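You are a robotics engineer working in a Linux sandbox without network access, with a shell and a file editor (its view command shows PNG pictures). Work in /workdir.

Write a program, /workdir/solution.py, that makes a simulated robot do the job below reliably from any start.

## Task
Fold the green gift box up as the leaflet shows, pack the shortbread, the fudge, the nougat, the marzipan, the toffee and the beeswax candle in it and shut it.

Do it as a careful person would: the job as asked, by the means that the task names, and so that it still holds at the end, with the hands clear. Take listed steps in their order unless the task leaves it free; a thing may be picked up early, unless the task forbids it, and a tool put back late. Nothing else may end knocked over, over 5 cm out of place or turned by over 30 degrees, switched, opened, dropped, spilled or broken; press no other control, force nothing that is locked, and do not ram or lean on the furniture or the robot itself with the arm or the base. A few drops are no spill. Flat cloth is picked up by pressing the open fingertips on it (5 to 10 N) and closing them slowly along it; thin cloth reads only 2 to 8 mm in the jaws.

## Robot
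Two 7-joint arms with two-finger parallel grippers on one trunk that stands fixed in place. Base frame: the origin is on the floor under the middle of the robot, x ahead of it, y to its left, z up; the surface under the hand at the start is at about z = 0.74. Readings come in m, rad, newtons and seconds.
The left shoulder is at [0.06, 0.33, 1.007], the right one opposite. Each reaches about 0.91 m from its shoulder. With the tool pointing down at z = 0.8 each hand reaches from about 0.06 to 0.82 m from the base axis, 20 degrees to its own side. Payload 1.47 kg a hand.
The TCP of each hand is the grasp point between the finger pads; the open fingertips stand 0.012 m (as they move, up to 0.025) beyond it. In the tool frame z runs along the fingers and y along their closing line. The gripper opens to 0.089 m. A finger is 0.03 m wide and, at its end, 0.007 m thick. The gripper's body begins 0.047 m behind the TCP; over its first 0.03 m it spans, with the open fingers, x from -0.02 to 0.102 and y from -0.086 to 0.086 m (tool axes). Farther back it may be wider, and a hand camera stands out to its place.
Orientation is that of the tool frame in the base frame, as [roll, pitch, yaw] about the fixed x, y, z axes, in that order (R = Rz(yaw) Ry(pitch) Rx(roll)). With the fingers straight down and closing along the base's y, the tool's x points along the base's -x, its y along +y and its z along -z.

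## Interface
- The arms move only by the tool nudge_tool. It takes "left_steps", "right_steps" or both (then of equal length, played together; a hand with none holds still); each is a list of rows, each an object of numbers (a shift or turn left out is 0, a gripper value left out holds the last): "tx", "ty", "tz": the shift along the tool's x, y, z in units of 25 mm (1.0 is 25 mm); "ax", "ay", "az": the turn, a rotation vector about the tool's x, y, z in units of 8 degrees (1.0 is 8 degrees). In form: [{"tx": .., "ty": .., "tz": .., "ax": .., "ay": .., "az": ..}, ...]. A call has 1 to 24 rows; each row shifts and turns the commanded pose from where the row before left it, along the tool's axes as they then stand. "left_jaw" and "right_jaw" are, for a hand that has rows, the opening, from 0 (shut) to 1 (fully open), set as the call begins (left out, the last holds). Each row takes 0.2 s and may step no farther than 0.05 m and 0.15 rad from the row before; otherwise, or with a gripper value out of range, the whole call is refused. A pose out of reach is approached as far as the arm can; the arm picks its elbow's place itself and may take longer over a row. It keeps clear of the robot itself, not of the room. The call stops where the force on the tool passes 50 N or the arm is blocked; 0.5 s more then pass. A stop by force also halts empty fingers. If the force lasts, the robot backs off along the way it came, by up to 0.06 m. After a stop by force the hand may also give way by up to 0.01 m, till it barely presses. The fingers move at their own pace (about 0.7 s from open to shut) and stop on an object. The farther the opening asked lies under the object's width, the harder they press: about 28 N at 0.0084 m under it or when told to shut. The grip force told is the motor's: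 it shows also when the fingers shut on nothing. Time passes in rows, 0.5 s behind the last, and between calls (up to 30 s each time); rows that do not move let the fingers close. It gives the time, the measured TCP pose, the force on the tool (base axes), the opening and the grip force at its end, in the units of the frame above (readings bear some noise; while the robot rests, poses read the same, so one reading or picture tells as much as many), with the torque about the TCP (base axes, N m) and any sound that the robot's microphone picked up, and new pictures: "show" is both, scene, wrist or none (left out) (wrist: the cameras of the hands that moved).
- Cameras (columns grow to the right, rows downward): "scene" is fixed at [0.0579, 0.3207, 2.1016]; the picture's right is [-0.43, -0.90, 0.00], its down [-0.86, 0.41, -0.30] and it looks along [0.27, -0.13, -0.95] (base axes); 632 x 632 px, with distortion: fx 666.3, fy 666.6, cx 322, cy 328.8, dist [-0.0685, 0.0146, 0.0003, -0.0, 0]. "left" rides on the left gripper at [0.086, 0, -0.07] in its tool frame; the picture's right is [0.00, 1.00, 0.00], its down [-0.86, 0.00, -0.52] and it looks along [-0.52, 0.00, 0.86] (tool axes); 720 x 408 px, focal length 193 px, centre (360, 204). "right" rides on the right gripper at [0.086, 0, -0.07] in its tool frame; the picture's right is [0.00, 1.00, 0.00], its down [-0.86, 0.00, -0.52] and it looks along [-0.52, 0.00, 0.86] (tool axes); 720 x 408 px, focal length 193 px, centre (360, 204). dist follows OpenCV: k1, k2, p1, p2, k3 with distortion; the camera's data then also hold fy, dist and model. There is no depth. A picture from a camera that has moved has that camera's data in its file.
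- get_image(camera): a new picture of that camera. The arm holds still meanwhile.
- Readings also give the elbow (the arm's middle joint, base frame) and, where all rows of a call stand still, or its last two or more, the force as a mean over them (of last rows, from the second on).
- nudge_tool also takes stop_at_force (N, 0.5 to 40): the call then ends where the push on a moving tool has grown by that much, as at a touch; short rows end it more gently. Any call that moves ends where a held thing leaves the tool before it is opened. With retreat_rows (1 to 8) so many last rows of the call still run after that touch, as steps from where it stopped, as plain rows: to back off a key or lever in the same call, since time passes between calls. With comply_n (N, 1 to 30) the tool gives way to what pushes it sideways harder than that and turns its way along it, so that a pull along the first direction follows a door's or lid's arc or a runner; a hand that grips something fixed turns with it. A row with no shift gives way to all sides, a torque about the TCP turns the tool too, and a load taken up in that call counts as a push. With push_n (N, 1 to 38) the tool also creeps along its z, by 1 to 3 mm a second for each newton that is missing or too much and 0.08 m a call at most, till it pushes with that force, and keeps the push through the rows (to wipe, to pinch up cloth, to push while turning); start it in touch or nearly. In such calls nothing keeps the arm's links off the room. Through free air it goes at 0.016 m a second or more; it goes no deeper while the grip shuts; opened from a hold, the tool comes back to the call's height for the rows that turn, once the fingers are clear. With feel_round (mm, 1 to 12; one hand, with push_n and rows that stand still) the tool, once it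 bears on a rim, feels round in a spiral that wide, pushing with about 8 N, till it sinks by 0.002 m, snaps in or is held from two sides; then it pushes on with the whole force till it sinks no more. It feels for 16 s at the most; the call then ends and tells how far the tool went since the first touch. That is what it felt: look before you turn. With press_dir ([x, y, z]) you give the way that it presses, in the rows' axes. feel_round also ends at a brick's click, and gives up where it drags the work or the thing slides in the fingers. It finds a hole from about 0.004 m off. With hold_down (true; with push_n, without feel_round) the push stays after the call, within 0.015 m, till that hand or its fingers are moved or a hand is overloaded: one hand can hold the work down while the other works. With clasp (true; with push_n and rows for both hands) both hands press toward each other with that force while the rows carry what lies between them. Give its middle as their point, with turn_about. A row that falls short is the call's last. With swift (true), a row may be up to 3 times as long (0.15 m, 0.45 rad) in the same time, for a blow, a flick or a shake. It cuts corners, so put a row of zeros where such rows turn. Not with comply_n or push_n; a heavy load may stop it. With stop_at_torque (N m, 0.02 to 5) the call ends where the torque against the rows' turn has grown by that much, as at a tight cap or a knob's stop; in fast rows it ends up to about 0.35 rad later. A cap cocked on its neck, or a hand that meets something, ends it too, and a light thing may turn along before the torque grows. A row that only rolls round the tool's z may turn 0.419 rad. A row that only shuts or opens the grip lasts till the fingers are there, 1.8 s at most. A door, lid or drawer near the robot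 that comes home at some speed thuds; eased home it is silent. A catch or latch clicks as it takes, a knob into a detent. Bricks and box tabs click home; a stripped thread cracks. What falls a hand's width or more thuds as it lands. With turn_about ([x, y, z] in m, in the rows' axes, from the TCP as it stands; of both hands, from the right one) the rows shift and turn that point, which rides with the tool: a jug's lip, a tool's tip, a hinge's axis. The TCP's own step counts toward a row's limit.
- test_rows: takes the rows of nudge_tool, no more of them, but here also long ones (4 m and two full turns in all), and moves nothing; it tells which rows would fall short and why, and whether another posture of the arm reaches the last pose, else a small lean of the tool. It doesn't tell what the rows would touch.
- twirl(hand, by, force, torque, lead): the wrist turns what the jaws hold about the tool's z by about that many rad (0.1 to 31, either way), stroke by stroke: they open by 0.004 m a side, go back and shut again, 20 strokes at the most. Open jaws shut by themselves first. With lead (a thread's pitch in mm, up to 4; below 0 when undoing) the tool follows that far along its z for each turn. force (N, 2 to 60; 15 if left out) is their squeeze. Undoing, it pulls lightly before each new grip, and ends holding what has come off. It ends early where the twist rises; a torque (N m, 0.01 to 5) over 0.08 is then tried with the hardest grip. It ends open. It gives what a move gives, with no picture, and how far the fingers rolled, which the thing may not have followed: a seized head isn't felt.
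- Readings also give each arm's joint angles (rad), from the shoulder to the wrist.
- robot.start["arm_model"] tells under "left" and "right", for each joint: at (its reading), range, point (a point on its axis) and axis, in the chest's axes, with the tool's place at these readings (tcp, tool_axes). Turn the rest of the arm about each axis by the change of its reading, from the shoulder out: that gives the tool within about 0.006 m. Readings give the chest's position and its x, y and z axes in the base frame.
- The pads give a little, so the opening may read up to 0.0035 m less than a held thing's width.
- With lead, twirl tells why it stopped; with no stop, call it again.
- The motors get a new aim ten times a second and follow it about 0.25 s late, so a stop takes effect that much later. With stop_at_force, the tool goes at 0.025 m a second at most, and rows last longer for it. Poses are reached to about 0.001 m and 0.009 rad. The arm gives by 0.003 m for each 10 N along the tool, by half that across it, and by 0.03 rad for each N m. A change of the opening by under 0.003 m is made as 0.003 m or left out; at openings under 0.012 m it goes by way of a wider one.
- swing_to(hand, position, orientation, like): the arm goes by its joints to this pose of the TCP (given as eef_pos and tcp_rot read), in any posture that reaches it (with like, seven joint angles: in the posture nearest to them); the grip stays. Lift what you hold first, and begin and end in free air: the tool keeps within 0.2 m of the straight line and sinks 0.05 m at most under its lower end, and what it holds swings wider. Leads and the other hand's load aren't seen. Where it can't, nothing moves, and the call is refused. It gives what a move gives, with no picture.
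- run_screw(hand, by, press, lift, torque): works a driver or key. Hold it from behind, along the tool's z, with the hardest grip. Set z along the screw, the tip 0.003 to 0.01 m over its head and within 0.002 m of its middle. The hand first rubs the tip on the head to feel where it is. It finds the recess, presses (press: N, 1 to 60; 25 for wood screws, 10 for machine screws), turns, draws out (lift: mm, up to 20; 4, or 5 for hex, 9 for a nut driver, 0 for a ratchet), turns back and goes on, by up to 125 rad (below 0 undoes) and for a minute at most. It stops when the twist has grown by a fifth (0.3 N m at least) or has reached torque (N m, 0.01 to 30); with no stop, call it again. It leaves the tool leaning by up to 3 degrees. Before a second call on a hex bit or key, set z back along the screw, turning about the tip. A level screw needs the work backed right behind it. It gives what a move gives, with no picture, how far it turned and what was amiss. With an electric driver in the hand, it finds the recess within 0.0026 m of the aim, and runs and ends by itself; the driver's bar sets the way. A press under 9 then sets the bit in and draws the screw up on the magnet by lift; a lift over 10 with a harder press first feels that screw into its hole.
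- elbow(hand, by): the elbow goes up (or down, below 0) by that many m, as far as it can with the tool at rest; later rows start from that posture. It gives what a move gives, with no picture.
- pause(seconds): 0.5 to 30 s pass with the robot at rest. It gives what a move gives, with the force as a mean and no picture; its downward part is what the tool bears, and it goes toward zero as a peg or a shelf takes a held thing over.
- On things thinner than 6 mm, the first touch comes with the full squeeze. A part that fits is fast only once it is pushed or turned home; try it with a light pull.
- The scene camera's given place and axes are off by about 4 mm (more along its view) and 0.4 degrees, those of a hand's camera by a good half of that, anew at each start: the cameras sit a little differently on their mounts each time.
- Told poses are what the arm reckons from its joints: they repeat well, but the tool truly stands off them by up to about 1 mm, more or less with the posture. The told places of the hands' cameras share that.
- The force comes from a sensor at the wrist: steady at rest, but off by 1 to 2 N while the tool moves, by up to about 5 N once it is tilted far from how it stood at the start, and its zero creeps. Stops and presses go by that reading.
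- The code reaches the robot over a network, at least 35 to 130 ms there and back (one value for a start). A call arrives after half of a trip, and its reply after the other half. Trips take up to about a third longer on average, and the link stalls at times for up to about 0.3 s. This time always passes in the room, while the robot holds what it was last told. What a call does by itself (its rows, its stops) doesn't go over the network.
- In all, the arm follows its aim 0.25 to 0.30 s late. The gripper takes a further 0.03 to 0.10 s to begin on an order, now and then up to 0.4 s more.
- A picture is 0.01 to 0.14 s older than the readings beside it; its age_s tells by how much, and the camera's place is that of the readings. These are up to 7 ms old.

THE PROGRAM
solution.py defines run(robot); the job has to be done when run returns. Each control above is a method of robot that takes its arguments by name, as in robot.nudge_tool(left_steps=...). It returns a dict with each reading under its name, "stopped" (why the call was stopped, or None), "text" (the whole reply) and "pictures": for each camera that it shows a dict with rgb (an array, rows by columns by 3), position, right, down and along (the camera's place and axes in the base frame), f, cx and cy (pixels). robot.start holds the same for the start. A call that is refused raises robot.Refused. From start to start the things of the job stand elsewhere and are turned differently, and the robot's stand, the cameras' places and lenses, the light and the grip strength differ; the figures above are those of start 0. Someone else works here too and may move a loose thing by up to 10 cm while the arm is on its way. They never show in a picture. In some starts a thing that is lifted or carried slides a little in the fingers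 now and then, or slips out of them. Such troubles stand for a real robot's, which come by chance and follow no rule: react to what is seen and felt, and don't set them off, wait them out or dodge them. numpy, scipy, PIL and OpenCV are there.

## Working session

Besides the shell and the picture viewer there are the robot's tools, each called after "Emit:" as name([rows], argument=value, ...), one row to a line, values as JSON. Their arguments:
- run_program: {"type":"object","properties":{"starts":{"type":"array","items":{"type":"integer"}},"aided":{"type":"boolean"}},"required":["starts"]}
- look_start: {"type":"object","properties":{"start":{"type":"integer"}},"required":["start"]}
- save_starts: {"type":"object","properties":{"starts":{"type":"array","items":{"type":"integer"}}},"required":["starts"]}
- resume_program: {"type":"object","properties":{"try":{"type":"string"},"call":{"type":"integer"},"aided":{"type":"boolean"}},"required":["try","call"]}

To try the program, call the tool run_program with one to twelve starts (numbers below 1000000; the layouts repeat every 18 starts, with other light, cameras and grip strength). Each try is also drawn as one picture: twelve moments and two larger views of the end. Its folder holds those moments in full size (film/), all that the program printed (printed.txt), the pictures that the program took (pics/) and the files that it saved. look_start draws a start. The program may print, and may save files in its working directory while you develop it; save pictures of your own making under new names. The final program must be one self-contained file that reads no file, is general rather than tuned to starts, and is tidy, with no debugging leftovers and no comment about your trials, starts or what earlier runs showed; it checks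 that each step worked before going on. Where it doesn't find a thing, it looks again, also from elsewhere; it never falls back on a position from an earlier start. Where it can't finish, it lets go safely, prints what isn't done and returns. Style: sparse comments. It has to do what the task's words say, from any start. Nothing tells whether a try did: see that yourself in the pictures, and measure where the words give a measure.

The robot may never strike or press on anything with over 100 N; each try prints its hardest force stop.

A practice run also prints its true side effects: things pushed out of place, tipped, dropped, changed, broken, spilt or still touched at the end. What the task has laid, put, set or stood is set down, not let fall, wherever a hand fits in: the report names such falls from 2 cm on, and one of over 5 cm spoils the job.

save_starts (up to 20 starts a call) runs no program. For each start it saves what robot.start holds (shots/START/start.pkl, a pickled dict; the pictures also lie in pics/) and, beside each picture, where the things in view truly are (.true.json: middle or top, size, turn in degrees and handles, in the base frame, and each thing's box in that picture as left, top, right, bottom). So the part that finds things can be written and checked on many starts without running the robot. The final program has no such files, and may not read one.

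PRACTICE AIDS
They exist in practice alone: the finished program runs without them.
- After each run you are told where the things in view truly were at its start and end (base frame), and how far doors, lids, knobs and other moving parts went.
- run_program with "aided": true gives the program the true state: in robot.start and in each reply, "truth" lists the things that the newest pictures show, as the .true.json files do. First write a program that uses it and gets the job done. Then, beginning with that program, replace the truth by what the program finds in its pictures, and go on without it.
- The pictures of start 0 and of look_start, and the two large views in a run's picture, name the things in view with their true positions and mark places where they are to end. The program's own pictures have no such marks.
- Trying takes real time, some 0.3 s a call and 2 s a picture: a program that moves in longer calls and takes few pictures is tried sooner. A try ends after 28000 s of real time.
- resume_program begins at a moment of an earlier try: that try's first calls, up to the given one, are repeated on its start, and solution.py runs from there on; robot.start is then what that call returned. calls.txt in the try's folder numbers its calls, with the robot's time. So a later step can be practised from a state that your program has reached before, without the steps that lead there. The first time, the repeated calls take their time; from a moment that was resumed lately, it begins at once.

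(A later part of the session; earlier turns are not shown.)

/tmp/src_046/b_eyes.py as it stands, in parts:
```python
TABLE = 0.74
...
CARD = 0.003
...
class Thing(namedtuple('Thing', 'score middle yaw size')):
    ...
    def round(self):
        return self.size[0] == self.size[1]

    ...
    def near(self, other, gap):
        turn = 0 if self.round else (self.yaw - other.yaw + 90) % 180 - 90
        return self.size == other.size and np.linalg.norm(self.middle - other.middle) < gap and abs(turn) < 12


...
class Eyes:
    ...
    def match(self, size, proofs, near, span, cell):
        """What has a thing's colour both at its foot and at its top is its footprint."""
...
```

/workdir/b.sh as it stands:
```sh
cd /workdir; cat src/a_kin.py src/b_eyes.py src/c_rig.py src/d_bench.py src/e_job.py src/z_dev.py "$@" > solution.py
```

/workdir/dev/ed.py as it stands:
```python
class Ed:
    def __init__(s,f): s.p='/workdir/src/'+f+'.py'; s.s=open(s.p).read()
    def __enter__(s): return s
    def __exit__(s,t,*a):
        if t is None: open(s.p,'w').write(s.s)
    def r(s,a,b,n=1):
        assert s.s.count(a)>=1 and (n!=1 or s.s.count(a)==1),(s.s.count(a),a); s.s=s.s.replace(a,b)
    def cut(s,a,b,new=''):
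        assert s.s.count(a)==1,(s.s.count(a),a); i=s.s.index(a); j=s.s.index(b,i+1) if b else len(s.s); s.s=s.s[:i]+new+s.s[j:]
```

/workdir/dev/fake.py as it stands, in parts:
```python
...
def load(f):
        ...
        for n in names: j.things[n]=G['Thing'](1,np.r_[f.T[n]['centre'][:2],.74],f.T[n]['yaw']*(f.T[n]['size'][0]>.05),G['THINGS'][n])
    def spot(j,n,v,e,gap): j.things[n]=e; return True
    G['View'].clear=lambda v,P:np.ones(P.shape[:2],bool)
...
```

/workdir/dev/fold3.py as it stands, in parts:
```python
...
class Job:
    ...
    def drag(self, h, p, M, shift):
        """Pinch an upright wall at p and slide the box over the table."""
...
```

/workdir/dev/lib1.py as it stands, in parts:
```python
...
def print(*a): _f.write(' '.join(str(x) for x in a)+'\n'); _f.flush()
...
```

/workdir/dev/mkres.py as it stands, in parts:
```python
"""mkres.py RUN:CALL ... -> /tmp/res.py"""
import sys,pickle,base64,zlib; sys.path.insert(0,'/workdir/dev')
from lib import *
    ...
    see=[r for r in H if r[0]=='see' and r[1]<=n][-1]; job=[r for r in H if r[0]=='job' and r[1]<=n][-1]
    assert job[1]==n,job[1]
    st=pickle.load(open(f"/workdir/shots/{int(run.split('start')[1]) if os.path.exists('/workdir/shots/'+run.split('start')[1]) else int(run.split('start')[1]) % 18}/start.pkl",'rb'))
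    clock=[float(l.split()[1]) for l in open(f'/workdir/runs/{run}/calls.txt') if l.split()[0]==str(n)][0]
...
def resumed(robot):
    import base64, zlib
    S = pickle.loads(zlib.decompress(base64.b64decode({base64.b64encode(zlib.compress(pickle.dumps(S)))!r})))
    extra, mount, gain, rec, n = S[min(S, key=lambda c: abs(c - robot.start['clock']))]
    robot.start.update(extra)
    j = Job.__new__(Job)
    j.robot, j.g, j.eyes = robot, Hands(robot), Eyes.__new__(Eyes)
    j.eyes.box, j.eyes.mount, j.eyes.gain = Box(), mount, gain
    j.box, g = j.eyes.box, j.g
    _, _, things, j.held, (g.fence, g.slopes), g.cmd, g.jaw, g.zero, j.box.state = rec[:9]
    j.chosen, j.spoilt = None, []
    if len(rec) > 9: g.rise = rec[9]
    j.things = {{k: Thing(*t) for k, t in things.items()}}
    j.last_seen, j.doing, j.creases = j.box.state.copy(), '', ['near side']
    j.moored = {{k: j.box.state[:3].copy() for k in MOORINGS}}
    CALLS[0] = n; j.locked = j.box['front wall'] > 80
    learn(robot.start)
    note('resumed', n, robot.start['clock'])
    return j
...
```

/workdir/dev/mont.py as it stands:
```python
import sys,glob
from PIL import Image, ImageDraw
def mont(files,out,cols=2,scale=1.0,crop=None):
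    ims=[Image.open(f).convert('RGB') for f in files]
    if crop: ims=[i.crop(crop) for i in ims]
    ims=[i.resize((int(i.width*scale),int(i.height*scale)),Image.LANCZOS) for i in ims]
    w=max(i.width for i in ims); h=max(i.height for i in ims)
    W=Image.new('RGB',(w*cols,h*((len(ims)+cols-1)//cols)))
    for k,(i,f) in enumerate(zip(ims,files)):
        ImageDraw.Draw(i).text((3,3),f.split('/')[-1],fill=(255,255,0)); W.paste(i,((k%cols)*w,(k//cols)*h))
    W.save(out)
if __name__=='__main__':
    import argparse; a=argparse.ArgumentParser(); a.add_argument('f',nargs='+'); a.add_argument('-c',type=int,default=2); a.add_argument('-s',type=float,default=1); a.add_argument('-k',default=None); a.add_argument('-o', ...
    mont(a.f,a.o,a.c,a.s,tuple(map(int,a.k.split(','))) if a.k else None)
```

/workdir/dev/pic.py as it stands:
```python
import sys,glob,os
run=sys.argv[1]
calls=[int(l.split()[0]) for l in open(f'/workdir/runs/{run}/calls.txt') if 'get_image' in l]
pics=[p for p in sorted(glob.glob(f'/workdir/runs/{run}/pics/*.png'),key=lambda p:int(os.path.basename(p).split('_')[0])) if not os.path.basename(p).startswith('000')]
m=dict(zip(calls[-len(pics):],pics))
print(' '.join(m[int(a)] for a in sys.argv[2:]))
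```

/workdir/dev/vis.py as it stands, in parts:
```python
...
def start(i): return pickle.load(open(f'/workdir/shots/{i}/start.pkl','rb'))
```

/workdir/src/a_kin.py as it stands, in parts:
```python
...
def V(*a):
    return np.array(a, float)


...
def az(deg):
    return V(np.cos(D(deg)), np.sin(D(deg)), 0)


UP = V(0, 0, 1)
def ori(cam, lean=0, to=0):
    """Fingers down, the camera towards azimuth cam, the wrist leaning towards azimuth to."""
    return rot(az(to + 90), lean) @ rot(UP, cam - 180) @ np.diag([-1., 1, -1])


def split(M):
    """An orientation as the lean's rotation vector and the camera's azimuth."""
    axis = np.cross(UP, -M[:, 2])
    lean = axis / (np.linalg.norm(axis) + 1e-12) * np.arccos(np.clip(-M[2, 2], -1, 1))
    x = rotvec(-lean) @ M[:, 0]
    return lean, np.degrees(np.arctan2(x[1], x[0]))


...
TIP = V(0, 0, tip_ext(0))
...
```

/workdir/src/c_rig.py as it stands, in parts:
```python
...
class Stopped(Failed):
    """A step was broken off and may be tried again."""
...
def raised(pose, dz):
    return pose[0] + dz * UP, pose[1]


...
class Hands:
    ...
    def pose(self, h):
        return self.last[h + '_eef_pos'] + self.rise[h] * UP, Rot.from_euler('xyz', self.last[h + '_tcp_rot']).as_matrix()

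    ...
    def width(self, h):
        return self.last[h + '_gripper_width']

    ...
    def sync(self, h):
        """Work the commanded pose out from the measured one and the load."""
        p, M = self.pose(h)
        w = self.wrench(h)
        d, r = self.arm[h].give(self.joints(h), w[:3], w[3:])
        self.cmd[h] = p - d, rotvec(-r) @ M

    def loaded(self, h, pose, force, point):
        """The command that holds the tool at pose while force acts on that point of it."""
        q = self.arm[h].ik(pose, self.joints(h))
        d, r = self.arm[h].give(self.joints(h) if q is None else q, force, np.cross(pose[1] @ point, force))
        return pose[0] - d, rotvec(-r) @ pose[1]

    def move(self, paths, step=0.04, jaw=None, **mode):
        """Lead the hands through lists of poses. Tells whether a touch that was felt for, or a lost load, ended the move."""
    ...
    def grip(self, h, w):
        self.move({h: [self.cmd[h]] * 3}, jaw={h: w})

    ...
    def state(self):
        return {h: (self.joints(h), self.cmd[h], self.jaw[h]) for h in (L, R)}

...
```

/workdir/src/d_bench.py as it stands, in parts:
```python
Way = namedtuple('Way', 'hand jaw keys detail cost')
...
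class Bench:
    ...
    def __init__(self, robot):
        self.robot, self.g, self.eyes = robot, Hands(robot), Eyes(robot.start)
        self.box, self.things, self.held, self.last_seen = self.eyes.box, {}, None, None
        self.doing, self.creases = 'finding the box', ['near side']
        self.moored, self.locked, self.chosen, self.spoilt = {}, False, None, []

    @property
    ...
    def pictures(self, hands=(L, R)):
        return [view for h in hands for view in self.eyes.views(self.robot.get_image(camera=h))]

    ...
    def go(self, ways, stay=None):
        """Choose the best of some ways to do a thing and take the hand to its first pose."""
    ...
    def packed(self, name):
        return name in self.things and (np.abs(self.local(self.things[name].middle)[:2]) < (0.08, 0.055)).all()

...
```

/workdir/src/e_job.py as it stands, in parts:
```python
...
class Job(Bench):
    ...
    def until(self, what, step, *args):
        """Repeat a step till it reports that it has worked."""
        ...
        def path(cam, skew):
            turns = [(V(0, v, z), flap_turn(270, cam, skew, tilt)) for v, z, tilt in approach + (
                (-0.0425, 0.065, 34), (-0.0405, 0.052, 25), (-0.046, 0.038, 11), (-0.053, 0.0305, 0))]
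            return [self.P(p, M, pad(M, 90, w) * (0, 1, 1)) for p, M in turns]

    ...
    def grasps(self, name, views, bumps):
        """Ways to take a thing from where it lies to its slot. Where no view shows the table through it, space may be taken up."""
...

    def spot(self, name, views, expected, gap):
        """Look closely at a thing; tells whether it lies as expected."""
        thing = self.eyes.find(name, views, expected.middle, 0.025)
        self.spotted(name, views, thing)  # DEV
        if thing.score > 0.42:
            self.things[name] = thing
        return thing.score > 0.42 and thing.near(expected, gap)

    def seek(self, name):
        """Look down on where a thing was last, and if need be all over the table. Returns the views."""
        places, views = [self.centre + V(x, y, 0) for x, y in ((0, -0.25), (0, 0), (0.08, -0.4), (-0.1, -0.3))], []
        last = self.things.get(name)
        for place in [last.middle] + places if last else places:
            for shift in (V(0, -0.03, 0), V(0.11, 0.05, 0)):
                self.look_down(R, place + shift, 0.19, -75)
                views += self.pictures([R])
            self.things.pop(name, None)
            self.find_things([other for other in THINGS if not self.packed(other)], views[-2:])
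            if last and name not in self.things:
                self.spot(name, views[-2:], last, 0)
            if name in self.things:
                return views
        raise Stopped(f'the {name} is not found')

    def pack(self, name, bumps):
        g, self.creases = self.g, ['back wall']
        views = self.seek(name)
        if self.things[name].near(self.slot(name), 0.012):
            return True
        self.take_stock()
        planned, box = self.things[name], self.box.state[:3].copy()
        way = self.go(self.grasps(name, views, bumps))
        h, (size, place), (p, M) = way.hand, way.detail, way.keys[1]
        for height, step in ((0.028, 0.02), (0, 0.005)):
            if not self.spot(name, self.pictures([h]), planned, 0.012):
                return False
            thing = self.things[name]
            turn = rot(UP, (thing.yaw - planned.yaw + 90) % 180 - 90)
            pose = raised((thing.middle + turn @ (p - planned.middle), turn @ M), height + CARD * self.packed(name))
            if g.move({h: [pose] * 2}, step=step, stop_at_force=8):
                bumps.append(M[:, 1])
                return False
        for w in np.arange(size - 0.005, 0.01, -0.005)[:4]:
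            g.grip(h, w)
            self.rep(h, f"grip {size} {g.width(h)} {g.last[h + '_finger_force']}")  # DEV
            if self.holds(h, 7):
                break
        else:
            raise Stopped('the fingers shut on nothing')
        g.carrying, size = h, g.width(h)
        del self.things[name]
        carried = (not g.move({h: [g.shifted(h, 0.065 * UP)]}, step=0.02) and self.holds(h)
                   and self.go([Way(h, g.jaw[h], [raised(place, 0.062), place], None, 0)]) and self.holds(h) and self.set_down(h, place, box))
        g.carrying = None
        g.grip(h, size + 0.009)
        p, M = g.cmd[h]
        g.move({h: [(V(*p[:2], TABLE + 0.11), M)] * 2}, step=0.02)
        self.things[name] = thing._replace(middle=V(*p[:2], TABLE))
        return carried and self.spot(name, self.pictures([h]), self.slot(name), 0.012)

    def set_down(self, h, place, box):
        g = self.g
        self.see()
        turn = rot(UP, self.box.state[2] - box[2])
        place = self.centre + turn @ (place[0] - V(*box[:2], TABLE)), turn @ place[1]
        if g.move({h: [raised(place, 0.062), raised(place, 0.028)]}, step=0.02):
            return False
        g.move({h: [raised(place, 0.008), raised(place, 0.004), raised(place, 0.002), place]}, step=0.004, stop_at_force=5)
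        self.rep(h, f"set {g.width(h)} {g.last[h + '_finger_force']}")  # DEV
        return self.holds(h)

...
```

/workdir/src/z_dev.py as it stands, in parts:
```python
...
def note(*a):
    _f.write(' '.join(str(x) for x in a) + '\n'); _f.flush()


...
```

```bash
cd /workdir; cat > /tmp/e2.py <<'E'
import sys; sys.path.insert(0,'/workdir/dev')
from ed import Ed
with Ed('e_job') as e:
    e.r('''        planned, box = self.things[name], self.box.state[:3].copy()
        way = self.go(self.grasps(name, views, bumps))
''','''        planned, box, ways = self.things[name], self.box.state[:3].copy(), self.grasps(name, views, bumps)
        if self.packed(name) and all(way.cost > 1.6 for way in ways):
            return self.drag(name)
        way = self.go(ways)
''')
    e.r('''    def set_down(self''','''    def drag(self, name):
        """Where the fingers have no room beside a thing in the tray, slide it to its slot with their tips on its top."""
        g, thing, slot = self.g, self.things[name], self.slot(name)
        turn = 0 if thing.round else (slot.yaw - thing.yaw + 90) % 180 - 90
        on = lambda t, cam, gap=0: (V(*t.middle[:2], TABLE + CARD + t.size[2] + TIP[2] + gap), ori(cam))
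        way = self.go([Way(R, 0, [on(thing, cam, 0.06), on(thing, cam), on(slot, cam + turn), on(slot, cam + turn, 0.065)], None, 0.05 * az(cam)[1])
                       for cam in thing.yaw + V(0, 90, 180, 270)])
        if g.move({R: [raised(way.keys[1], 0.003)]}, step=0.01, stop_at_force=4):
            raise Stopped(f'the {name} does not lie flat')
        g.move({R: [g.loaded(R, pose, 5 * UP, TIP) for pose in way.keys[1:3]]}, step=0.004)
        g.move({R: way.keys[2:3] * 2 + way.keys[3:] * 2}, step=0.02)
        return self.spot(name, self.pictures([R]), slot, 0.012)

    def set_down(self''')
s=open('/workdir/dev/mkres.py').read()
s=s.replace("    assert job[1]==n,job[1]\n","""    if job[1]!=n:
        for r in H:
            if r[0]=='spot' and job[1]<r[1]<=n and r[9][0]>.42: job[2][r[2]]=r[9]
""")
s=s.replace("    if len(rec) > 9: g.rise = rec[9]\n","""    if len(rec) > 9: g.rise = rec[9]
    if rec[1] != n: j.held, g.cmd, g.jaw = None, {{h: g.pose(h) for h in (L, R)}}, {{h: g.width(h) for h in (L, R)}}
""")
open('/workdir/dev/mkres.py','w').write(s)
E
python /tmp/e2.py; python dev/mkres.py 046_start61:420 046_start65:392
cat > /tmp/x.py <<'E'

def run(robot):
    j = resumed(robot)
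    if robot.start['clock'] > 660:
        j.until('packing', j.pack, 'toffee', [])
    else:
        j.g.rise[R] = 0.0028; j.g.sync(R)
        j.until('creasing the back wall', j.back_wall)
    note('DONE')
E
sh b.sh /tmp/res.py /tmp/x.py
```

```text
(no output)
```

Emit:
resume_program(try="046_start61", call=420, aided=true)

```text
start 61: the program ran to its end; ended at 700 s after 19 calls; force stops 0; side effects: none; picture: runs/048_start61/film.png
truly, at the start (base frame, m): green gift box middle [0.354, 0.166, 0.741], turned -2.0 degrees; shortbread middle [0.314, -0.097, 0.75], turned -147.0 degrees; green gift box inside top [0.354, 0.167, 0.743], turned -2.0 degrees; fudge middle [0.464, -0.114, 0.75], turned -67.0 degrees; nougat middle [0.28, -0.19, 0.75], turned -99.0 degrees; marzipan middle [0.386, -0.088, 0.749], turned 73.0 degrees; toffee middle [0.544, -0.119, 0.749], turned 79.0 degrees; beeswax candle middle [0.385, -0.18, 0.75], turned -57.0 degrees; orange flat plug middle [0.457, -0.288, 0.745], turned -86.0 degrees; brushroll leaflet middle [0.682, -0.111, 0.873], turned 94.0 degrees; orange round plug middle [0.46, -0.334, 0.746], turned -86.0 degrees; red flat plug middle [0.463, -0.387, 0.745], turned -86.0 degrees; red round plug middle [0.466, -0.433, 0.746], turned -86.0 degrees; green gift box right side middle [0.474, 0.162, 0.741], turned to 0.0 degrees (shut 90.0, open 0.0); orange charging lead middle [0.359, -0.317, 0.742]; green gift box right back ear middle [0.477, 0.262, 0.741], turned to 0.0 degrees (shut 90.0, open 0.0)
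truly, at the end (base frame, m): green gift box middle [0.422, 0.055, 0.741], turned 8.0 degrees; shortbread middle [0.364, 0.075, 0.753], turned 98.0 degrees; green gift box inside top [0.422, 0.056, 0.743], turned 8.0 degrees; fudge middle [0.418, 0.087, 0.753], turned -82.0 degrees; nougat middle [0.469, 0.091, 0.753], turned -82.0 degrees; marzipan middle [0.429, 0.025, 0.752], turned 97.0 degrees; toffee middle [0.376, 0.015, 0.752], turned -11.0 degrees; beeswax candle middle [0.385, -0.18, 0.75], turned -57.0 degrees; green gift box wall top middle [0.432, -0.018, 0.79], turned to 88.5 degrees (shut 90.0, open 0.0); green gift box left front ear middle [0.365, -0.028, 0.766], turned to 89.6 degrees (shut 90.0, open 0.0); green gift box left side middle [0.326, 0.041, 0.766], turned to 89.2 degrees (shut 90.0, open 0.0); green gift box inner wall middle [0.432, -0.014, 0.766], turned to 90.6 degrees (shut 90.0, open 0.0); green gift box front wall middle [0.433, -0.021, 0.766], turned to 89.4 degrees (shut 90.0, open 0.0); green gift box left back ear middle [0.342, 0.118, 0.766], turned to 87.0 degrees (shut 90.0, open 0.0); green gift box back wall middle [0.408, 0.149, 0.757], turned to 38.4 degrees (shut 90.0, open 0.0); green gift box right side middle [0.518, 0.069, 0.766], turned to 89.2 degrees (shut 90.0, open 0.0)
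truly, parts that move: green gift box right side turns from 90 (shut) to 0 (open) degrees: 0 at the start, 0 to 89.2 on the way, 89.2 at the end; green gift box right back ear turns from 90 (shut) to 0 (open) degrees: 0 at the start, 0 to 88.6 on the way, 88.6 at the end; green gift box wall top turns from 90 (shut) to 0 (open) degrees: 88.5 at the start, 88.5 to 88.5 on the way, 88.5 at the end; green gift box front wall turns from 90 (shut) to 0 (open) degrees: 89.4 at the start, 89.4 to 89.4 on the way, 89.4 at the end; green gift box lid flap turns from 90 (shut) to 0 (open) degrees: 53.3 at the start, 53.3 to 53.3 on the way, 53.3 at the end; green gift box left side turns from 90 (shut) to 0 (open) degrees: 89.2 at the start, 89.2 to 89.2 on the way, 89.2 at the end; green gift box back wall turns from 90 (shut) to 0 (open) degrees: 38.4 at the start, 38.4 to 38.4 on the way, 38.4 at the end; green gift box left back ear turns from 90 (shut) to 0 (open) degrees: 87 at the start, 87 to 87 on the way, 87 at the end
```

Emit:
resume_program(try="046_start65", call=392, aided=true)

```text
start 65: the program ran to its end; ended at 673 s after 30 calls; force stops 0; side effects: gift box back is still touched; picture: runs/049_start65/film.png
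truly, at the start (base frame, m): green gift box middle [0.569, 0.21, 0.741], turned 34.0 degrees; shortbread middle [0.523, -0.231, 0.75], turned 151.0 degrees; green gift box inside top [0.568, 0.211, 0.743], turned 34.0 degrees; fudge middle [0.487, -0.125, 0.75], turned 158.0 degrees; nougat middle [0.412, -0.136, 0.75], turned 113.0 degrees; marzipan middle [0.487, -0.019, 0.749], turned -14.0 degrees; toffee middle [0.637, -0.226, 0.749], turned -133.0 degrees; beeswax candle middle [0.617, -0.061, 0.75], turned 61.0 degrees; orange flat plug middle [0.56, -0.316, 0.745], turned -95.0 degrees; orange charging lead middle [0.46, -0.331, 0.742]; orange round plug middle [0.557, -0.362, 0.746], turned -95.0 degrees; green gift box left side middle [0.469, 0.143, 0.741], turned to -0.0 degrees (shut 90.0, open 0.0); red flat plug middle [0.552, -0.416, 0.745], turned -95.0 degrees; green gift box left back ear middle [0.414, 0.227, 0.741], turned to 0.0 degrees (shut 90.0, open 0.0); red charging lead middle [0.452, -0.431, 0.742]; green gift box left front ear middle [0.525, 0.058, 0.741], turned to -0.0 degrees (shut 90.0, open 0.0)
truly, at the end (base frame, m): green gift box middle [0.472, 0.119, 0.789], turned 10.0 degrees; green gift box inside top [0.471, 0.121, 0.789], turned 10.0 degrees; fudge middle [0.487, -0.125, 0.75], turned 158.0 degrees; nougat middle [0.412, -0.136, 0.75], turned 113.0 degrees; marzipan middle [0.487, -0.019, 0.749], turned -14.0 degrees; toffee middle [0.637, -0.226, 0.749], turned -133.0 degrees; green gift box back wall middle [0.456, 0.202, 0.741], turned to 38.0 degrees (shut 90.0, open 0.0); green gift box left back ear middle [0.39, 0.178, 0.762], turned to 88.8 degrees (shut 90.0, open 0.0); green gift box right back ear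 middle [0.528, 0.202, 0.764], turned to 94.1 degrees (shut 90.0, open 0.0); green gift box wall top middle [0.477, 0.091, 0.872], turned to 89.9 degrees (shut 90.0, open 0.0); green gift box lid middle [0.439, 0.296, 0.742], turned to 0.0 degrees (shut 90.0, open 0.0); green gift box front wall middle [0.48, 0.074, 0.855], turned to 89.4 degrees (shut 90.0, open 0.0); green gift box inner wall middle [0.479, 0.08, 0.851], turned to 89.3 degrees (shut 90.0, open 0.0); green gift box left front ear middle [0.413, 0.065, 0.853], turned to 89.6 degrees (shut 90.0, open 0.0); green gift box left side middle [0.374, 0.116, 0.808], turned to 89.6 degrees (shut 90.0, open 0.0); green gift box right side middle [0.564, 0.151, 0.808], turned to 89.3 degrees (shut 90.0, open 0.0)
truly, parts that move: green gift box left side turns from 90 (shut) to 0 (open) degrees: -0 at the start, -0 to 157.7 on the way, 89.6 at the end; green gift box left back ear turns from 90 (shut) to 0 (open) degrees: 0 at the start, -68.2 to 172 on the way, 88.8 at the end; green gift box left front ear turns from 90 (shut) to 0 (open) degrees: -0 at the start, -68.2 to 157.5 on the way, 89.6 at the end; green gift box back wall turns from 90 (shut) to 0 (open) degrees: -0 at the start, -2 to 89.9 on the way, 38 at the end; green gift box lid turns from 90 (shut) to 0 (open) degrees: -0 at the start, -0.1 to -0 on the way, 0 at the end; green gift box left lid wing turns from 90 (shut) to 0 (open) degrees: 0 at the start, 0 to 0 on the way, 0 at the end; green gift box lid flap turns from 90 (shut) to 0 (open) degrees: -0 at the start, -0 to -0 on the way, -0 at the end; green gift box right lid wing turns from 90 (shut) to 0 (open) degrees: 0 at the start, 0 to 0.3 on the way, 0.3 at the end
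```

```bash
cd /workdir; cut -c1-230 runs/048*/log.txt; cut -c1-250 runs/049*/log.txt
```

```text
resumed 420 666.1
STEP packing ('toffee',)
arrange right score 0.77 cost 0.08 0 moves 1 157.0
arrange right score 1.00 cost 0.26 0 moves 1 157.0
#424 spot2 toffee 0.88 local [  92.9 -184.     0. ] 0 err [-0.7  1.9] -72 tilt 0 z [0.74, 0.759]
#424 spot2 candle 0.90 local [ -69.8 -226.4    0. ] 0 err [-1.7  0.9] 57 tilt 0 z [0.74, 0.761]
arrange right score 1.00 cost 1.66 0 moves 1 172.0
#426 spot1 toffee 0.88 local [  91.9 -183.9    0. ] 0 err [-1.7  1.9] -72 tilt 0 z [0.74, 0.759]
#428 spot1 toffee 0.74 local [  89.9 -183.6    0. ] 0 err [-3.7  1.9] -72 tilt 0 z [0.74, 0.759]
#430 grip 0.043 0.0428 18.0 t=687.8 r p=[  90.1 -183.6    5.7] F=[-0.3  0.1  0.8]  
arrange right score 1.00 cost 0.00 0 moves 1 90.0
#434 see () t=692.7 agree=[91. 15.] d=[-0.4  1.   0. ] err [-2.1  0.9  0.2] base=0 fw=89 wt=88 iw=91(+6) bw=38 tuck=35? ns=89(+4) nfe=90 nbe=87 nwg=95 fs=89 ffe=90? fbe=89 fwg=98?
#436 set 0.0428 18.2 t=696.4 r p=[-49.4 -31.4   9.6] F=[-0.1 -0.1  0.1]  
#439 spot1 toffee 0.55 local [-49.7 -36.1   3. ] 0 err [-0.2 -1.9] 11 tilt 0 z [0.743, 0.762]
DONE
resumed 392 630.8
STEP creasing the back wall ()
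STEP folding an ear again (1,)
arrange left score 1.00 cost 0.05 0.15 moves 2 hold (0, -0.05, 0.003) -90.0 [25. -0.  0.]
#396 see () t=637.6 agree=[194.  15.] d=[-0.4 -2.5 -0.2] err [ 0.  -2.2  0.2] base=0 fw=89(-4) wt=90(-8) iw=89(+9) bw=4? lid=-5? tuck=2? ns=90 nfe=90 nbe=89? nwg=8(-5)? fs=90 ffe=90 fbe=71(-4) fwg=-0?
#398 hold t=640.9 r p=[  0.3 -49.8   2.5] F=[ 0.8 -0.6 21.2]  
#400 see () t=640.9 agree=[148.  16.] d=[ 0.1 -2.1  0. ] err [-0.9 -2.2  0.2] base=-0 fw=89(-5) wt=90(-7) iw=89(+9) bw=3? lid=-4? tuck=2? ns=90 nfe=90 nbe=88? nwg=3? fs=90 ffe=90 fbe=71(-4) fwg=0?
ear 1 1 90.0 [ 0. 10. -0.]
#402 ear t=646.8 l p=[75.  34.5 20.1] F=[-7.4  2.   3.7]  
#405 see ('far back ear', 'far side') t=649.2 agree=[164.  15.] d=[ 1.5  0.8 -1. ] err [-1.4 -1.5  0.2] base=0 fw=89(-5) wt=90(-8) iw=89(+9) bw=2? lid=-4? tuck=2? ns=90 nfe=90 nbe=88? nwg=4? fs=89 ffe=90 fbe=95(-12) fwg=1?
arrange right score 0.87 cost 0.00 0.16 moves 2 hold (0, 0.112, 0.003) 120.0 [-33.   0.   0.]
#410 see () t=655.7 agree=[178.  27.] d=[0.2 0.9 0.4] err [-1.2 -0.6  0.6] base=-0 fw=89(-6) wt=90(-4) iw=89(+9) bw=0 lid=-4? tuck=2? ns=91? nfe=90 nbe=90 nwg=3? fs=88? ffe=90 fbe=95(-6) fwg=-0?
#412 hold t=658.8 l p=[ -0.4 111.9   0.8] F=[ 0.5 -0.2 24.7]  
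#414 see () t=658.8 agree=[130.  32.] d=[ 0.  -0.1 -0. ] err [-1.1 -0.7  0.6] base=-0 fw=89(-8) wt=90 iw=89(+9) bw=-0 lid=0 tuck=2? ns=91? nfe=90 nbe=90 nwg=4? fs=89? ffe=90? fbe=95(-6) fwg=-1?
#416 bear t=661.9 r p=[ -0.9 -77.6  35.7] F=[-1.5 -8.6  1.7]  
#418 tipped t=666.6 r p=[  0.4 109.2 165.7] F=[-1.6 -5.4  9.2]  bw=90 fbe=94 ffe=90 fw=89 iw=89 nbe=90 nfe=90 wt=90
#422 see ('base', 'back wall') t=672.6 agree=[146.   6.] d=[ 1.2 -1.9 -0. ] err [ 0.3 -2.5  0.5] base=38 fw=89(-8) wt=90(-3) iw=89(+9) bw=0 lid=0 tuck=2? ns=92(-4)? nfe=90 nbe=89(-3) nwg=2? fs=89? ffe=90? fbe=94(-4) fwg=-1?
DONE
```

```bash
cd /workdir; cat > /tmp/x.py <<'E'

def run(robot):
    j = resumed(robot)
    j.creases = ['back wall']
    j.until('packing', j.pack, 'toffee', [])
    old = j.slot
    for name, p, yaw in (('toffee', (-0.034, -0.043), 0), ('marzipan', (0.04, -0.037), 35)):
        j.slot = lambda n: j.things[n]._replace(middle=j.centre + j.axes @ V(*p, CARD), yaw=j.box.state[2] + 90 + yaw)
        j.seek(name)
        note('drag', j.drag(name))
        j.slot = old
        if yaw:
            j.seek(name); note('drag', j.drag(name))
        else:
            j.until('packing', j.pack, name, [])
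    note('DONE')
E
sh b.sh /tmp/res.py /tmp/x.py
```

```text
(no output)
```

Emit:
resume_program(try="046_start61", call=420, aided=true)

```text
start 61: the program ran to its end; ended at 823 s after 62 calls; force stops 0; side effects: gift toffee was dropped, not set down; toffee was let fall 6 cm into its place; picture: runs/050_start61/film.png
truly, at the start (base frame, m): green gift box middle [0.354, 0.166, 0.741], turned -2.0 degrees; shortbread middle [0.314, -0.097, 0.75], turned -147.0 degrees; green gift box inside top [0.354, 0.167, 0.743], turned -2.0 degrees; fudge middle [0.464, -0.114, 0.75], turned -67.0 degrees; nougat middle [0.28, -0.19, 0.75], turned -99.0 degrees; marzipan middle [0.386, -0.088, 0.749], turned 73.0 degrees; toffee middle [0.544, -0.119, 0.749], turned 79.0 degrees; beeswax candle middle [0.385, -0.18, 0.75], turned -57.0 degrees; orange flat plug middle [0.457, -0.288, 0.745], turned -86.0 degrees; brushroll leaflet middle [0.682, -0.111, 0.873], turned 94.0 degrees; orange round plug middle [0.46, -0.334, 0.746], turned -86.0 degrees; red flat plug middle [0.463, -0.387, 0.745], turned -86.0 degrees; red round plug middle [0.466, -0.433, 0.746], turned -86.0 degrees; green gift box right side middle [0.474, 0.162, 0.741], turned to 0.0 degrees (shut 90.0, open 0.0); orange charging lead middle [0.359, -0.317, 0.742]; green gift box right back ear middle [0.477, 0.262, 0.741], turned to 0.0 degrees (shut 90.0, open 0.0)
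truly, at the end (base frame, m): green gift box middle [0.422, 0.055, 0.741], turned 8.0 degrees; shortbread middle [0.364, 0.075, 0.753], turned 98.0 degrees; green gift box inside top [0.422, 0.056, 0.743], turned 8.0 degrees; fudge middle [0.418, 0.087, 0.753], turned -82.0 degrees; nougat middle [0.469, 0.091, 0.753], turned -82.0 degrees; marzipan middle [0.43, 0.024, 0.752], turned 106.0 degrees; toffee middle [0.377, 0.017, 0.752], turned 178.0 degrees; green gift box wall top middle [0.432, -0.018, 0.79], turned to 88.5 degrees (shut 90.0, open 0.0); green gift box front wall middle [0.433, -0.021, 0.766], turned to 89.4 degrees (shut 90.0, open 0.0); green gift box right side middle [0.518, 0.069, 0.766], turned to 89.2 degrees (shut 90.0, open 0.0); green gift box left side middle [0.326, 0.041, 0.766], turned to 89.2 degrees (shut 90.0, open 0.0); green gift box right back ear middle [0.48, 0.138, 0.766], turned to 88.6 degrees (shut 90.0, open 0.0); green gift box left back ear middle [0.342, 0.118, 0.766], turned to 87.0 degrees (shut 90.0, open 0.0); green gift box back wall middle [0.408, 0.149, 0.756], turned to 38.2 degrees (shut 90.0, open 0.0); green gift box lid middle [0.397, 0.224, 0.816], turned to 0.0 degrees (shut 90.0, open 0.0); green gift box right lid wing middle [0.488, 0.228, 0.832], turned to 95.0 degrees (shut 90.0, open 0.0)
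truly, parts that move: green gift box right side turns from 90 (shut) to 0 (open) degrees: 0 at the start, 0 to 89.2 on the way, 89.2 at the end; green gift box right back ear turns from 90 (shut) to 0 (open) degrees: 0 at the start, 0 to 88.6 on the way, 88.6 at the end; green gift box wall top turns from 90 (shut) to 0 (open) degrees: 88.5 at the start, 88.5 to 88.5 on the way, 88.5 at the end; green gift box front wall turns from 90 (shut) to 0 (open) degrees: 89.4 at the start, 89.4 to 89.4 on the way, 89.4 at the end; green gift box lid flap turns from 90 (shut) to 0 (open) degrees: 53.3 at the start, 53.3 to 53.3 on the way, 53.3 at the end; green gift box left side turns from 90 (shut) to 0 (open) degrees: 89.2 at the start, 89.2 to 89.2 on the way, 89.2 at the end; green gift box left back ear turns from 90 (shut) to 0 (open) degrees: 87 at the start, 87 to 87 on the way, 87 at the end; green gift box back wall turns from 90 (shut) to 0 (open) degrees: 38.4 at the start, 38.2 to 38.4 on the way, 38.2 at the end
```

```bash
cd /workdir; cut -c1-180 runs/050*/log.txt; cat runs/050*/printed.txt
```

```text
resumed 420 670.4
STEP packing ('toffee',)
straighten right [ 1.16  0.09 -0.39  2.35  0.35  0.62  1.92]
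arrange right score 1.00 cost 0.04 0 moves 1 -143.0
arrange right score 1.00 cost 0.26 0 moves 1 157.0
resync [-0.8  0.5 -1.8] [ 0.001 -0.     0.002]
#427 spot2 toffee 0.35 local [-53.2   2.6   0. ] 0
#427 spot2 candle 0.90 local [ -69.8 -226.4    0. ] 0 err [-1.7  0.9] 57 tilt 0 z [0.74, 0.761]
#427 spot2 toffee -0.00 local [  67.1 -208.6    0. ] 0
arrange right score 1.00 cost 0.04 0 moves 1 -143.0
arrange right score 1.00 cost 0.04 0 moves 1 -143.0
#432 spot2 toffee 0.28 local [-52.9  47.    0. ] 0 err [-14.7  75.9] 2 tilt 0 z [0.743, 0.762]
#432 spot2 candle 0.88 local [ -69.8 -226.4    0. ] 0 err [-1.7  0.9] 57 tilt 0 z [0.74, 0.761]
#432 spot2 toffee -0.00 local [  67.1 -208.6    0. ] 0 err [ 140.3 -160.1] 2 tilt 0 z [0.743, 0.762]
arrange right score 1.00 cost 0.00 0 moves 1 -173.0
arrange right score 1.00 cost 0.00 0 moves 1 -173.0
#437 spot2 toffee 0.63 local [-50.6 -29.1   0. ] 0 err [-1.7  0.9] 2 tilt 0 z [0.743, 0.762]
#437 spot2 candle 0.90 local [ -70.9 -227.2    0. ] 0 err [-2.7 -0.1] 57 tilt 0 z [0.74, 0.761]
arrange right score 1.00 cost 0.00 0 moves 1 -173.0
arrange right score 1.00 cost 0.00 0 moves 1 -173.0
#441 spot2 toffee 0.52 local [-51.5 -28.    0. ] 0 err [-2.7  1.9] 2 tilt 0 z [0.743, 0.762]
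#441 spot2 candle 0.87 local [ -69.8 -226.4    0. ] 0 err [-1.7  0.9] 57 tilt 0 z [0.74, 0.761]
#441 spot2 toffee 0.52 local [-51.5 -28.    0. ] 0 err [-2.7  1.9] 2 tilt 0 z [0.743, 0.762]
arrange right score 1.00 cost -0.05 0 moves 1 -98.0
#447 spot1 toffee 0.45 local [-33.6 -40.    3. ] 0 err [-1.3  4.5] 2 tilt 0 z [0.743, 0.762]
drag True
STEP packing ('toffee',)
arrange right score 1.00 cost 0.00 0 moves 1 -173.0
arrange right score 1.00 cost 0.00 0 moves 1 -173.0
#452 spot2 toffee 0.56 local [-33.5 -43.7   0. ] 0 err [-0.7  0.9] 2 tilt 0 z [0.743, 0.762]
#452 spot2 candle 0.89 local [ -69.8 -226.4    0. ] 0 err [-1.7  0.9] 57 tilt 0 z [0.74, 0.761]
#452 spot2 toffee 0.57 local [-34. -43.   3.] 0 err [-1.3  1.5] 2 tilt 0 z [0.743, 0.762]
straighten right [ 1.03  0.33 -0.32  1.75  0.12  1.08 -2.73]
arrange right score 1.00 cost -0.05 0 moves 1 -98.0
#459 spot1 toffee 0.70 local [-48.7 -29.2   3. ] 0 err [-0.8  2.1] 2 tilt 0 z [0.743, 0.762]
arrange right score 1.00 cost 0.00 0 moves 1 -173.0
arrange right score 1.00 cost 0.00 0 moves 1 -173.0
#464 spot2 marzipan 0.72 local [  2.8 -29.7   0. ] 98.0 err [0.3 0.9] -1 tilt 0 z [0.743, 0.762]
#464 spot2 candle 0.90 local [ -69.9 -227.4    0. ] 0 err [-1.7 -0.1] 57 tilt 0 z [0.74, 0.761]
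arrange right score 1.00 cost -0.05 0 moves 1 -90.0
#470 spot1 marzipan 0.79 local [ 39.2 -35.9   3. ] 128.0 err [-0.9  0.9] 3 tilt 0 z [0.743, 0.762]
drag True
straighten right [ 1.24  0.42 -0.58  1.92  0.29  0.89  1.34]
arrange right score 1.00 cost 0.00 0 moves 1 -173.0
arrange right score 1.00 cost 0.00 0 moves 1 -173.0
#476 spot2 marzipan 0.75 local [ 39.3 -35.9   0. ] 126.0 err [-0.7  0.9] 1 tilt 0 z [0.743, 0.762]
#476 spot2 candle 0.90 local [ -69.8 -226.4    0. ] 0
arrange right score 1.00 cost -0.04 0 moves 1 -62.0
#482 spot1 marzipan 0.76 local [  3.4 -27.2   3. ] 104.0 err [-2.5  4.5] -2 tilt 0 z [0.743, 0.762]
drag True
DONE
```

```bash
cd /workdir; cat > /tmp/e3.py <<'E'
import sys; sys.path.insert(0,'/workdir/dev')
from ed import Ed
with Ed('e_job') as e:
    e.r('''        if self.things[name].near(self.slot(name), 0.012):
            return True
''','''        there = self.things[name].near(self.slot(name), 0.012)
        if there and (name != self.fallen or len(bumps) > 1):
            return True
''')
    e.r('''        if self.packed(name) and all(way.cost > 1.6 for way in ways):
            return self.drag(name)
''','''        if self.packed(name) and not there and all(way.cost > 1.6 for way in ways):
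            return self.drag(name) and name != self.fallen
''')
    e.r('''        g.carrying, size = h, g.width(h)
''','''        g.carrying, self.fallen, size = h, name, g.width(h)
''')
    e.r('''        g.carrying = None
        g.grip(h, size + 0.009)''','''        g.carrying, self.fallen = None, None if carried else name
        g.grip(h, size + 0.009)''')
    e.r('''    def spot(self, name, views, expected, gap):''','''    def spot(self, name, views, expected, gap, span=0.025):''')
    e.r('''expected.middle, 0.025)''','''expected.middle, span)''')
    e.r('''views[-2:], last, 0)''','''views[-2:], last, 0, 0.055)''')
with Ed('d_bench') as e:
    e.r('''        self.moored, self.locked, self.chosen, self.spoilt = {}, False, None, []
''','''        self.moored, self.locked, self.fallen = {}, False, None
        self.chosen, self.spoilt = None, []
''')
s=open('/workdir/dev/mkres.py').read()
s=s.replace("j.chosen, j.spoilt = None, []","j.chosen, j.spoilt, j.fallen = None, [], None")
open('/workdir/dev/mkres.py','w').write(s)
s=open('/workdir/dev/fake.py').read()
s=s.replace("def spot(j,n,v,e,gap):","def spot(j,n,v,e,gap,span=0):")
open('/workdir/dev/fake.py','w').write(s)
E
python /tmp/e3.py; tail -3 runs/050*/calls.txt; python dev/mkres.py 046_start61:420
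cat > /tmp/x.py <<'E'

def run(robot):
    j = resumed(robot)
    j.creases = ['back wall']
    j.fallen = 'toffee'
    j.things['toffee'] = j.things['toffee']._replace(middle=V(*j.g.cmd[R][0][:2], TABLE))
    j.until('packing', j.pack, 'toffee', [])
    note('DONE')
E
sh b.sh /tmp/res.py /tmp/x.py
```

```text
480 821.3 s nudge_tool
481 823.3 s nudge_tool
482 823.4 s get_image
```

Emit:
resume_program(try="046_start61", call=420, aided=true)

```text
start 61: the program ran to its end; ended at 710 s after 22 calls; force stops 0; side effects: none; picture: runs/051_start61/film.png
truly, at the start (base frame, m): green gift box middle [0.354, 0.166, 0.741], turned -2.0 degrees; shortbread middle [0.314, -0.097, 0.75], turned -147.0 degrees; green gift box inside top [0.354, 0.167, 0.743], turned -2.0 degrees; fudge middle [0.464, -0.114, 0.75], turned -67.0 degrees; nougat middle [0.28, -0.19, 0.75], turned -99.0 degrees; marzipan middle [0.386, -0.088, 0.749], turned 73.0 degrees; toffee middle [0.544, -0.119, 0.749], turned 79.0 degrees; beeswax candle middle [0.385, -0.18, 0.75], turned -57.0 degrees; orange flat plug middle [0.457, -0.288, 0.745], turned -86.0 degrees; brushroll leaflet middle [0.682, -0.111, 0.873], turned 94.0 degrees; orange round plug middle [0.46, -0.334, 0.746], turned -86.0 degrees; red flat plug middle [0.463, -0.387, 0.745], turned -86.0 degrees; red round plug middle [0.466, -0.433, 0.746], turned -86.0 degrees; green gift box right side middle [0.474, 0.162, 0.741], turned to 0.0 degrees (shut 90.0, open 0.0); orange charging lead middle [0.359, -0.317, 0.742]; green gift box right back ear middle [0.477, 0.262, 0.741], turned to 0.0 degrees (shut 90.0, open 0.0)
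truly, at the end (base frame, m): green gift box middle [0.422, 0.055, 0.741], turned 8.0 degrees; shortbread middle [0.364, 0.075, 0.753], turned 98.0 degrees; green gift box inside top [0.422, 0.056, 0.743], turned 8.0 degrees; fudge middle [0.418, 0.087, 0.753], turned -82.0 degrees; nougat middle [0.469, 0.091, 0.753], turned -82.0 degrees; marzipan middle [0.431, 0.026, 0.752], turned 99.0 degrees; toffee middle [0.376, 0.009, 0.752], turned -173.0 degrees; green gift box wall top middle [0.432, -0.018, 0.79], turned to 88.5 degrees (shut 90.0, open 0.0); green gift box left side middle [0.326, 0.041, 0.766], turned to 89.2 degrees (shut 90.0, open 0.0); green gift box front wall middle [0.433, -0.021, 0.766], turned to 89.4 degrees (shut 90.0, open 0.0); green gift box left back ear middle [0.342, 0.118, 0.766], turned to 87.0 degrees (shut 90.0, open 0.0); green gift box back wall middle [0.408, 0.149, 0.756], turned to 38.3 degrees (shut 90.0, open 0.0); green gift box right side middle [0.518, 0.069, 0.766], turned to 89.2 degrees (shut 90.0, open 0.0); green gift box right back ear middle [0.48, 0.138, 0.766], turned to 88.6 degrees (shut 90.0, open 0.0); green gift box left lid wing middle [0.309, 0.201, 0.832], turned to 94.9 degrees (shut 90.0, open 0.0); green gift box lid middle [0.397, 0.223, 0.816], turned to 0.1 degrees (shut 90.0, open 0.0)
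truly, parts that move: green gift box right side turns from 90 (shut) to 0 (open) degrees: 0 at the start, 0 to 89.2 on the way, 89.2 at the end; green gift box right back ear turns from 90 (shut) to 0 (open) degrees: 0 at the start, 0 to 88.6 on the way, 88.6 at the end; green gift box wall top turns from 90 (shut) to 0 (open) degrees: 88.5 at the start, 88.5 to 88.5 on the way, 88.5 at the end; green gift box front wall turns from 90 (shut) to 0 (open) degrees: 89.4 at the start, 89.4 to 89.4 on the way, 89.4 at the end; green gift box lid flap turns from 90 (shut) to 0 (open) degrees: 53.3 at the start, 53.3 to 53.3 on the way, 53.3 at the end; green gift box left side turns from 90 (shut) to 0 (open) degrees: 89.2 at the start, 89.2 to 89.2 on the way, 89.2 at the end; green gift box left back ear turns from 90 (shut) to 0 (open) degrees: 87 at the start, 87 to 87 on the way, 87 at the end; green gift box back wall turns from 90 (shut) to 0 (open) degrees: 38.4 at the start, 38.3 to 38.4 on the way, 38.3 at the end
```

```bash
cd /workdir; cut -c1-180 runs/051*/log.txt; cat runs/051*/printed.txt
```

```text
resumed 420 670.4
STEP packing ('toffee',)
straighten right [ 1.15  0.09 -0.39  2.35  0.36  0.62  1.91]
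arrange right score 1.00 cost 0.00 0 moves 1 -173.0
arrange right score 1.00 cost 0.00 0 moves 1 -173.0
#426 spot2 toffee 0.58 local [-51.5 -28.    0. ] 0 err [-1.7  1.9] 1 tilt 0 z [0.743, 0.762]
#426 spot2 candle 0.87 local [ -69.8 -226.4    0. ] 0 err [-1.7  0.9] 57 tilt 0 z [0.74, 0.761]
#426 spot2 toffee 0.57 local [-51.1 -28.7   0. ] 0 err [-1.2  1.2] 1 tilt 0 z [0.743, 0.762]
arrange right score 1.00 cost 2.16 0 moves 1 -98.0
#429 spot1 toffee 0.68 local [-50.8 -26.8   0. ] 0 err [-1.2  3.2] 1 tilt 0 z [0.743, 0.762]
#431 spot1 toffee 0.48 local [-51.1 -21.7   0. ] 0 err [-2.2  8.2] 1 tilt 0 z [0.743, 0.762]
#433 grip 0.043 0.0425 18.7 t=699.8 r p=[-51.8 -27.1   9.8] F=[-0.3 -0.1  0.1]  
arrange right score 1.00 cost 0.00 0 moves 1 -90.0
#437 see () t=702.8 agree=[106.   7.] d=[ 0.3 -0.4 -0.1] err [-1.4 -0.5  0.1] base=0 fw=89 wt=88 iw=96? bw=38 tuck=35? ns=89 nfe=90? nbe=87 nwg=95(+4) fs=89 ffe=90? fbe=89 fwg=98?
#439 set 0.0425 18.9 t=707.3 r p=[-50.4 -36.2  10.8] F=[ 0.6 -0.4  0.1]  
#442 spot1 toffee 0.63 local [-52.  -37.8   3. ] 0 err [-1.6  0.8] -7 tilt 0 z [0.743, 0.762]
DONE
```

```bash
cd /workdir; cat > /tmp/se.py <<'E'
import re,glob,sys,numpy as np,collections
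S=collections.defaultdict(list)
for d in sorted(sum([glob.glob(f'runs/{r}_start*') for r in sys.argv[1:]],[])):
    k=0;cur=None
    for l in open(d+'/log.txt'):
        if l.startswith('STEP packing'): cur=l.split("'")[1].split()[-1]
        if l.startswith('STEP shut'): cur=None
        if l.startswith('arrange'): k=0
        if ' set ' in l: k=9
        m=re.match(r'#\d+ spot(\d) (\w+) (\S+) local \[(.*?)\].* err \[(.*?)\]',l)
        if m and m[2]==cur:
            k+=1; loc=np.array(m[4].split(),float); inside=abs(loc[0])<90 and abs(loc[1])<70
            S[cur,'over' if m[1]=='2' else 'in' if inside else f'c{k}'].append((np.linalg.norm(np.array(m[5].split(),float)),float(m[3])))
for k,v in sorted(S.items()):
    v=np.array(v); v=v[v[:,0]<15]; print(k,len(v),'err',np.percentile(v[:,0],[50,90,100]).round(1),'score',np.percentile(v[:,1],[0,10,50]).round(2))
E
python /tmp/se.py 041 046; python dev/mont.py $(python dev/pic.py 051_start61 429 431 442 426) -c 2 -s 1.3
```

```text
('candle', 'c1') 22 err [1.4 1.8 2. ] score [0.63 0.83 0.89]
('candle', 'c2') 21 err [0.9 1.8 2.8] score [0.64 0.78 0.89]
('candle', 'in') 42 err [1.7 3.  5. ] score [0.66 0.69 0.77]
('candle', 'over') 22 err [1.3 2.5 2.6] score [0.61 0.75 0.8 ]
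('fudge', 'c1') 24 err [1.1 1.8 2.6] score [0.62 0.77 0.85]
('fudge', 'c2') 23 err [1.3 2.  2.7] score [0.62 0.72 0.83]
('fudge', 'in') 23 err [0.9 1.9 2.4] score [0.74 0.81 0.85]
('fudge', 'over') 25 err [1.1 1.5 2.8] score [0.74 0.77 0.83]
('marzipan', 'c1') 23 err [0.9 2.1 3.6] score [0.55 0.7  0.84]
('marzipan', 'c2') 23 err [1.  1.8 2.7] score [0.52 0.81 0.83]
('marzipan', 'in') 22 err [2.  4.2 5. ] score [0.61 0.69 0.79]
('marzipan', 'over') 24 err [0.9 1.8 2.3] score [0.67 0.75 0.79]
('nougat', 'c1') 23 err [1.  2.1 2.4] score [0.66 0.73 0.84]
('nougat', 'c2') 23 err [1.  2.1 2.4] score [0.58 0.69 0.86]
('nougat', 'in') 23 err [1.2 2.3 3.1] score [0.72 0.85 0.88]
('nougat', 'over') 23 err [0.9 1.5 2.3] score [0.71 0.74 0.79]
('shortbread', 'c1') 23 err [1.1 2.7 6.5] score [0.68 0.76 0.86]
('shortbread', 'c2') 23 err [1.3 2.8 8.7] score [0.58 0.75 0.89]
('shortbread', 'in') 23 err [0.9 1.8 2.5] score [0.79 0.86 0.9 ]
('shortbread', 'over') 23 err [1.1 1.5 2. ] score [0.79 0.82 0.86]
('toffee', 'c1') 23 err [1.2 1.9 2.4] score [0.56 0.73 0.85]
('toffee', 'c2') 23 err [1.3 2.8 4. ] score [0.58 0.67 0.84]
('toffee', 'in') 31 err [2.7 6.5 9.6] score [0.52 0.56 0.67]
('toffee', 'over') 36 err [1.1 1.3 2.9] score [0.57 0.58 0.77]
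```

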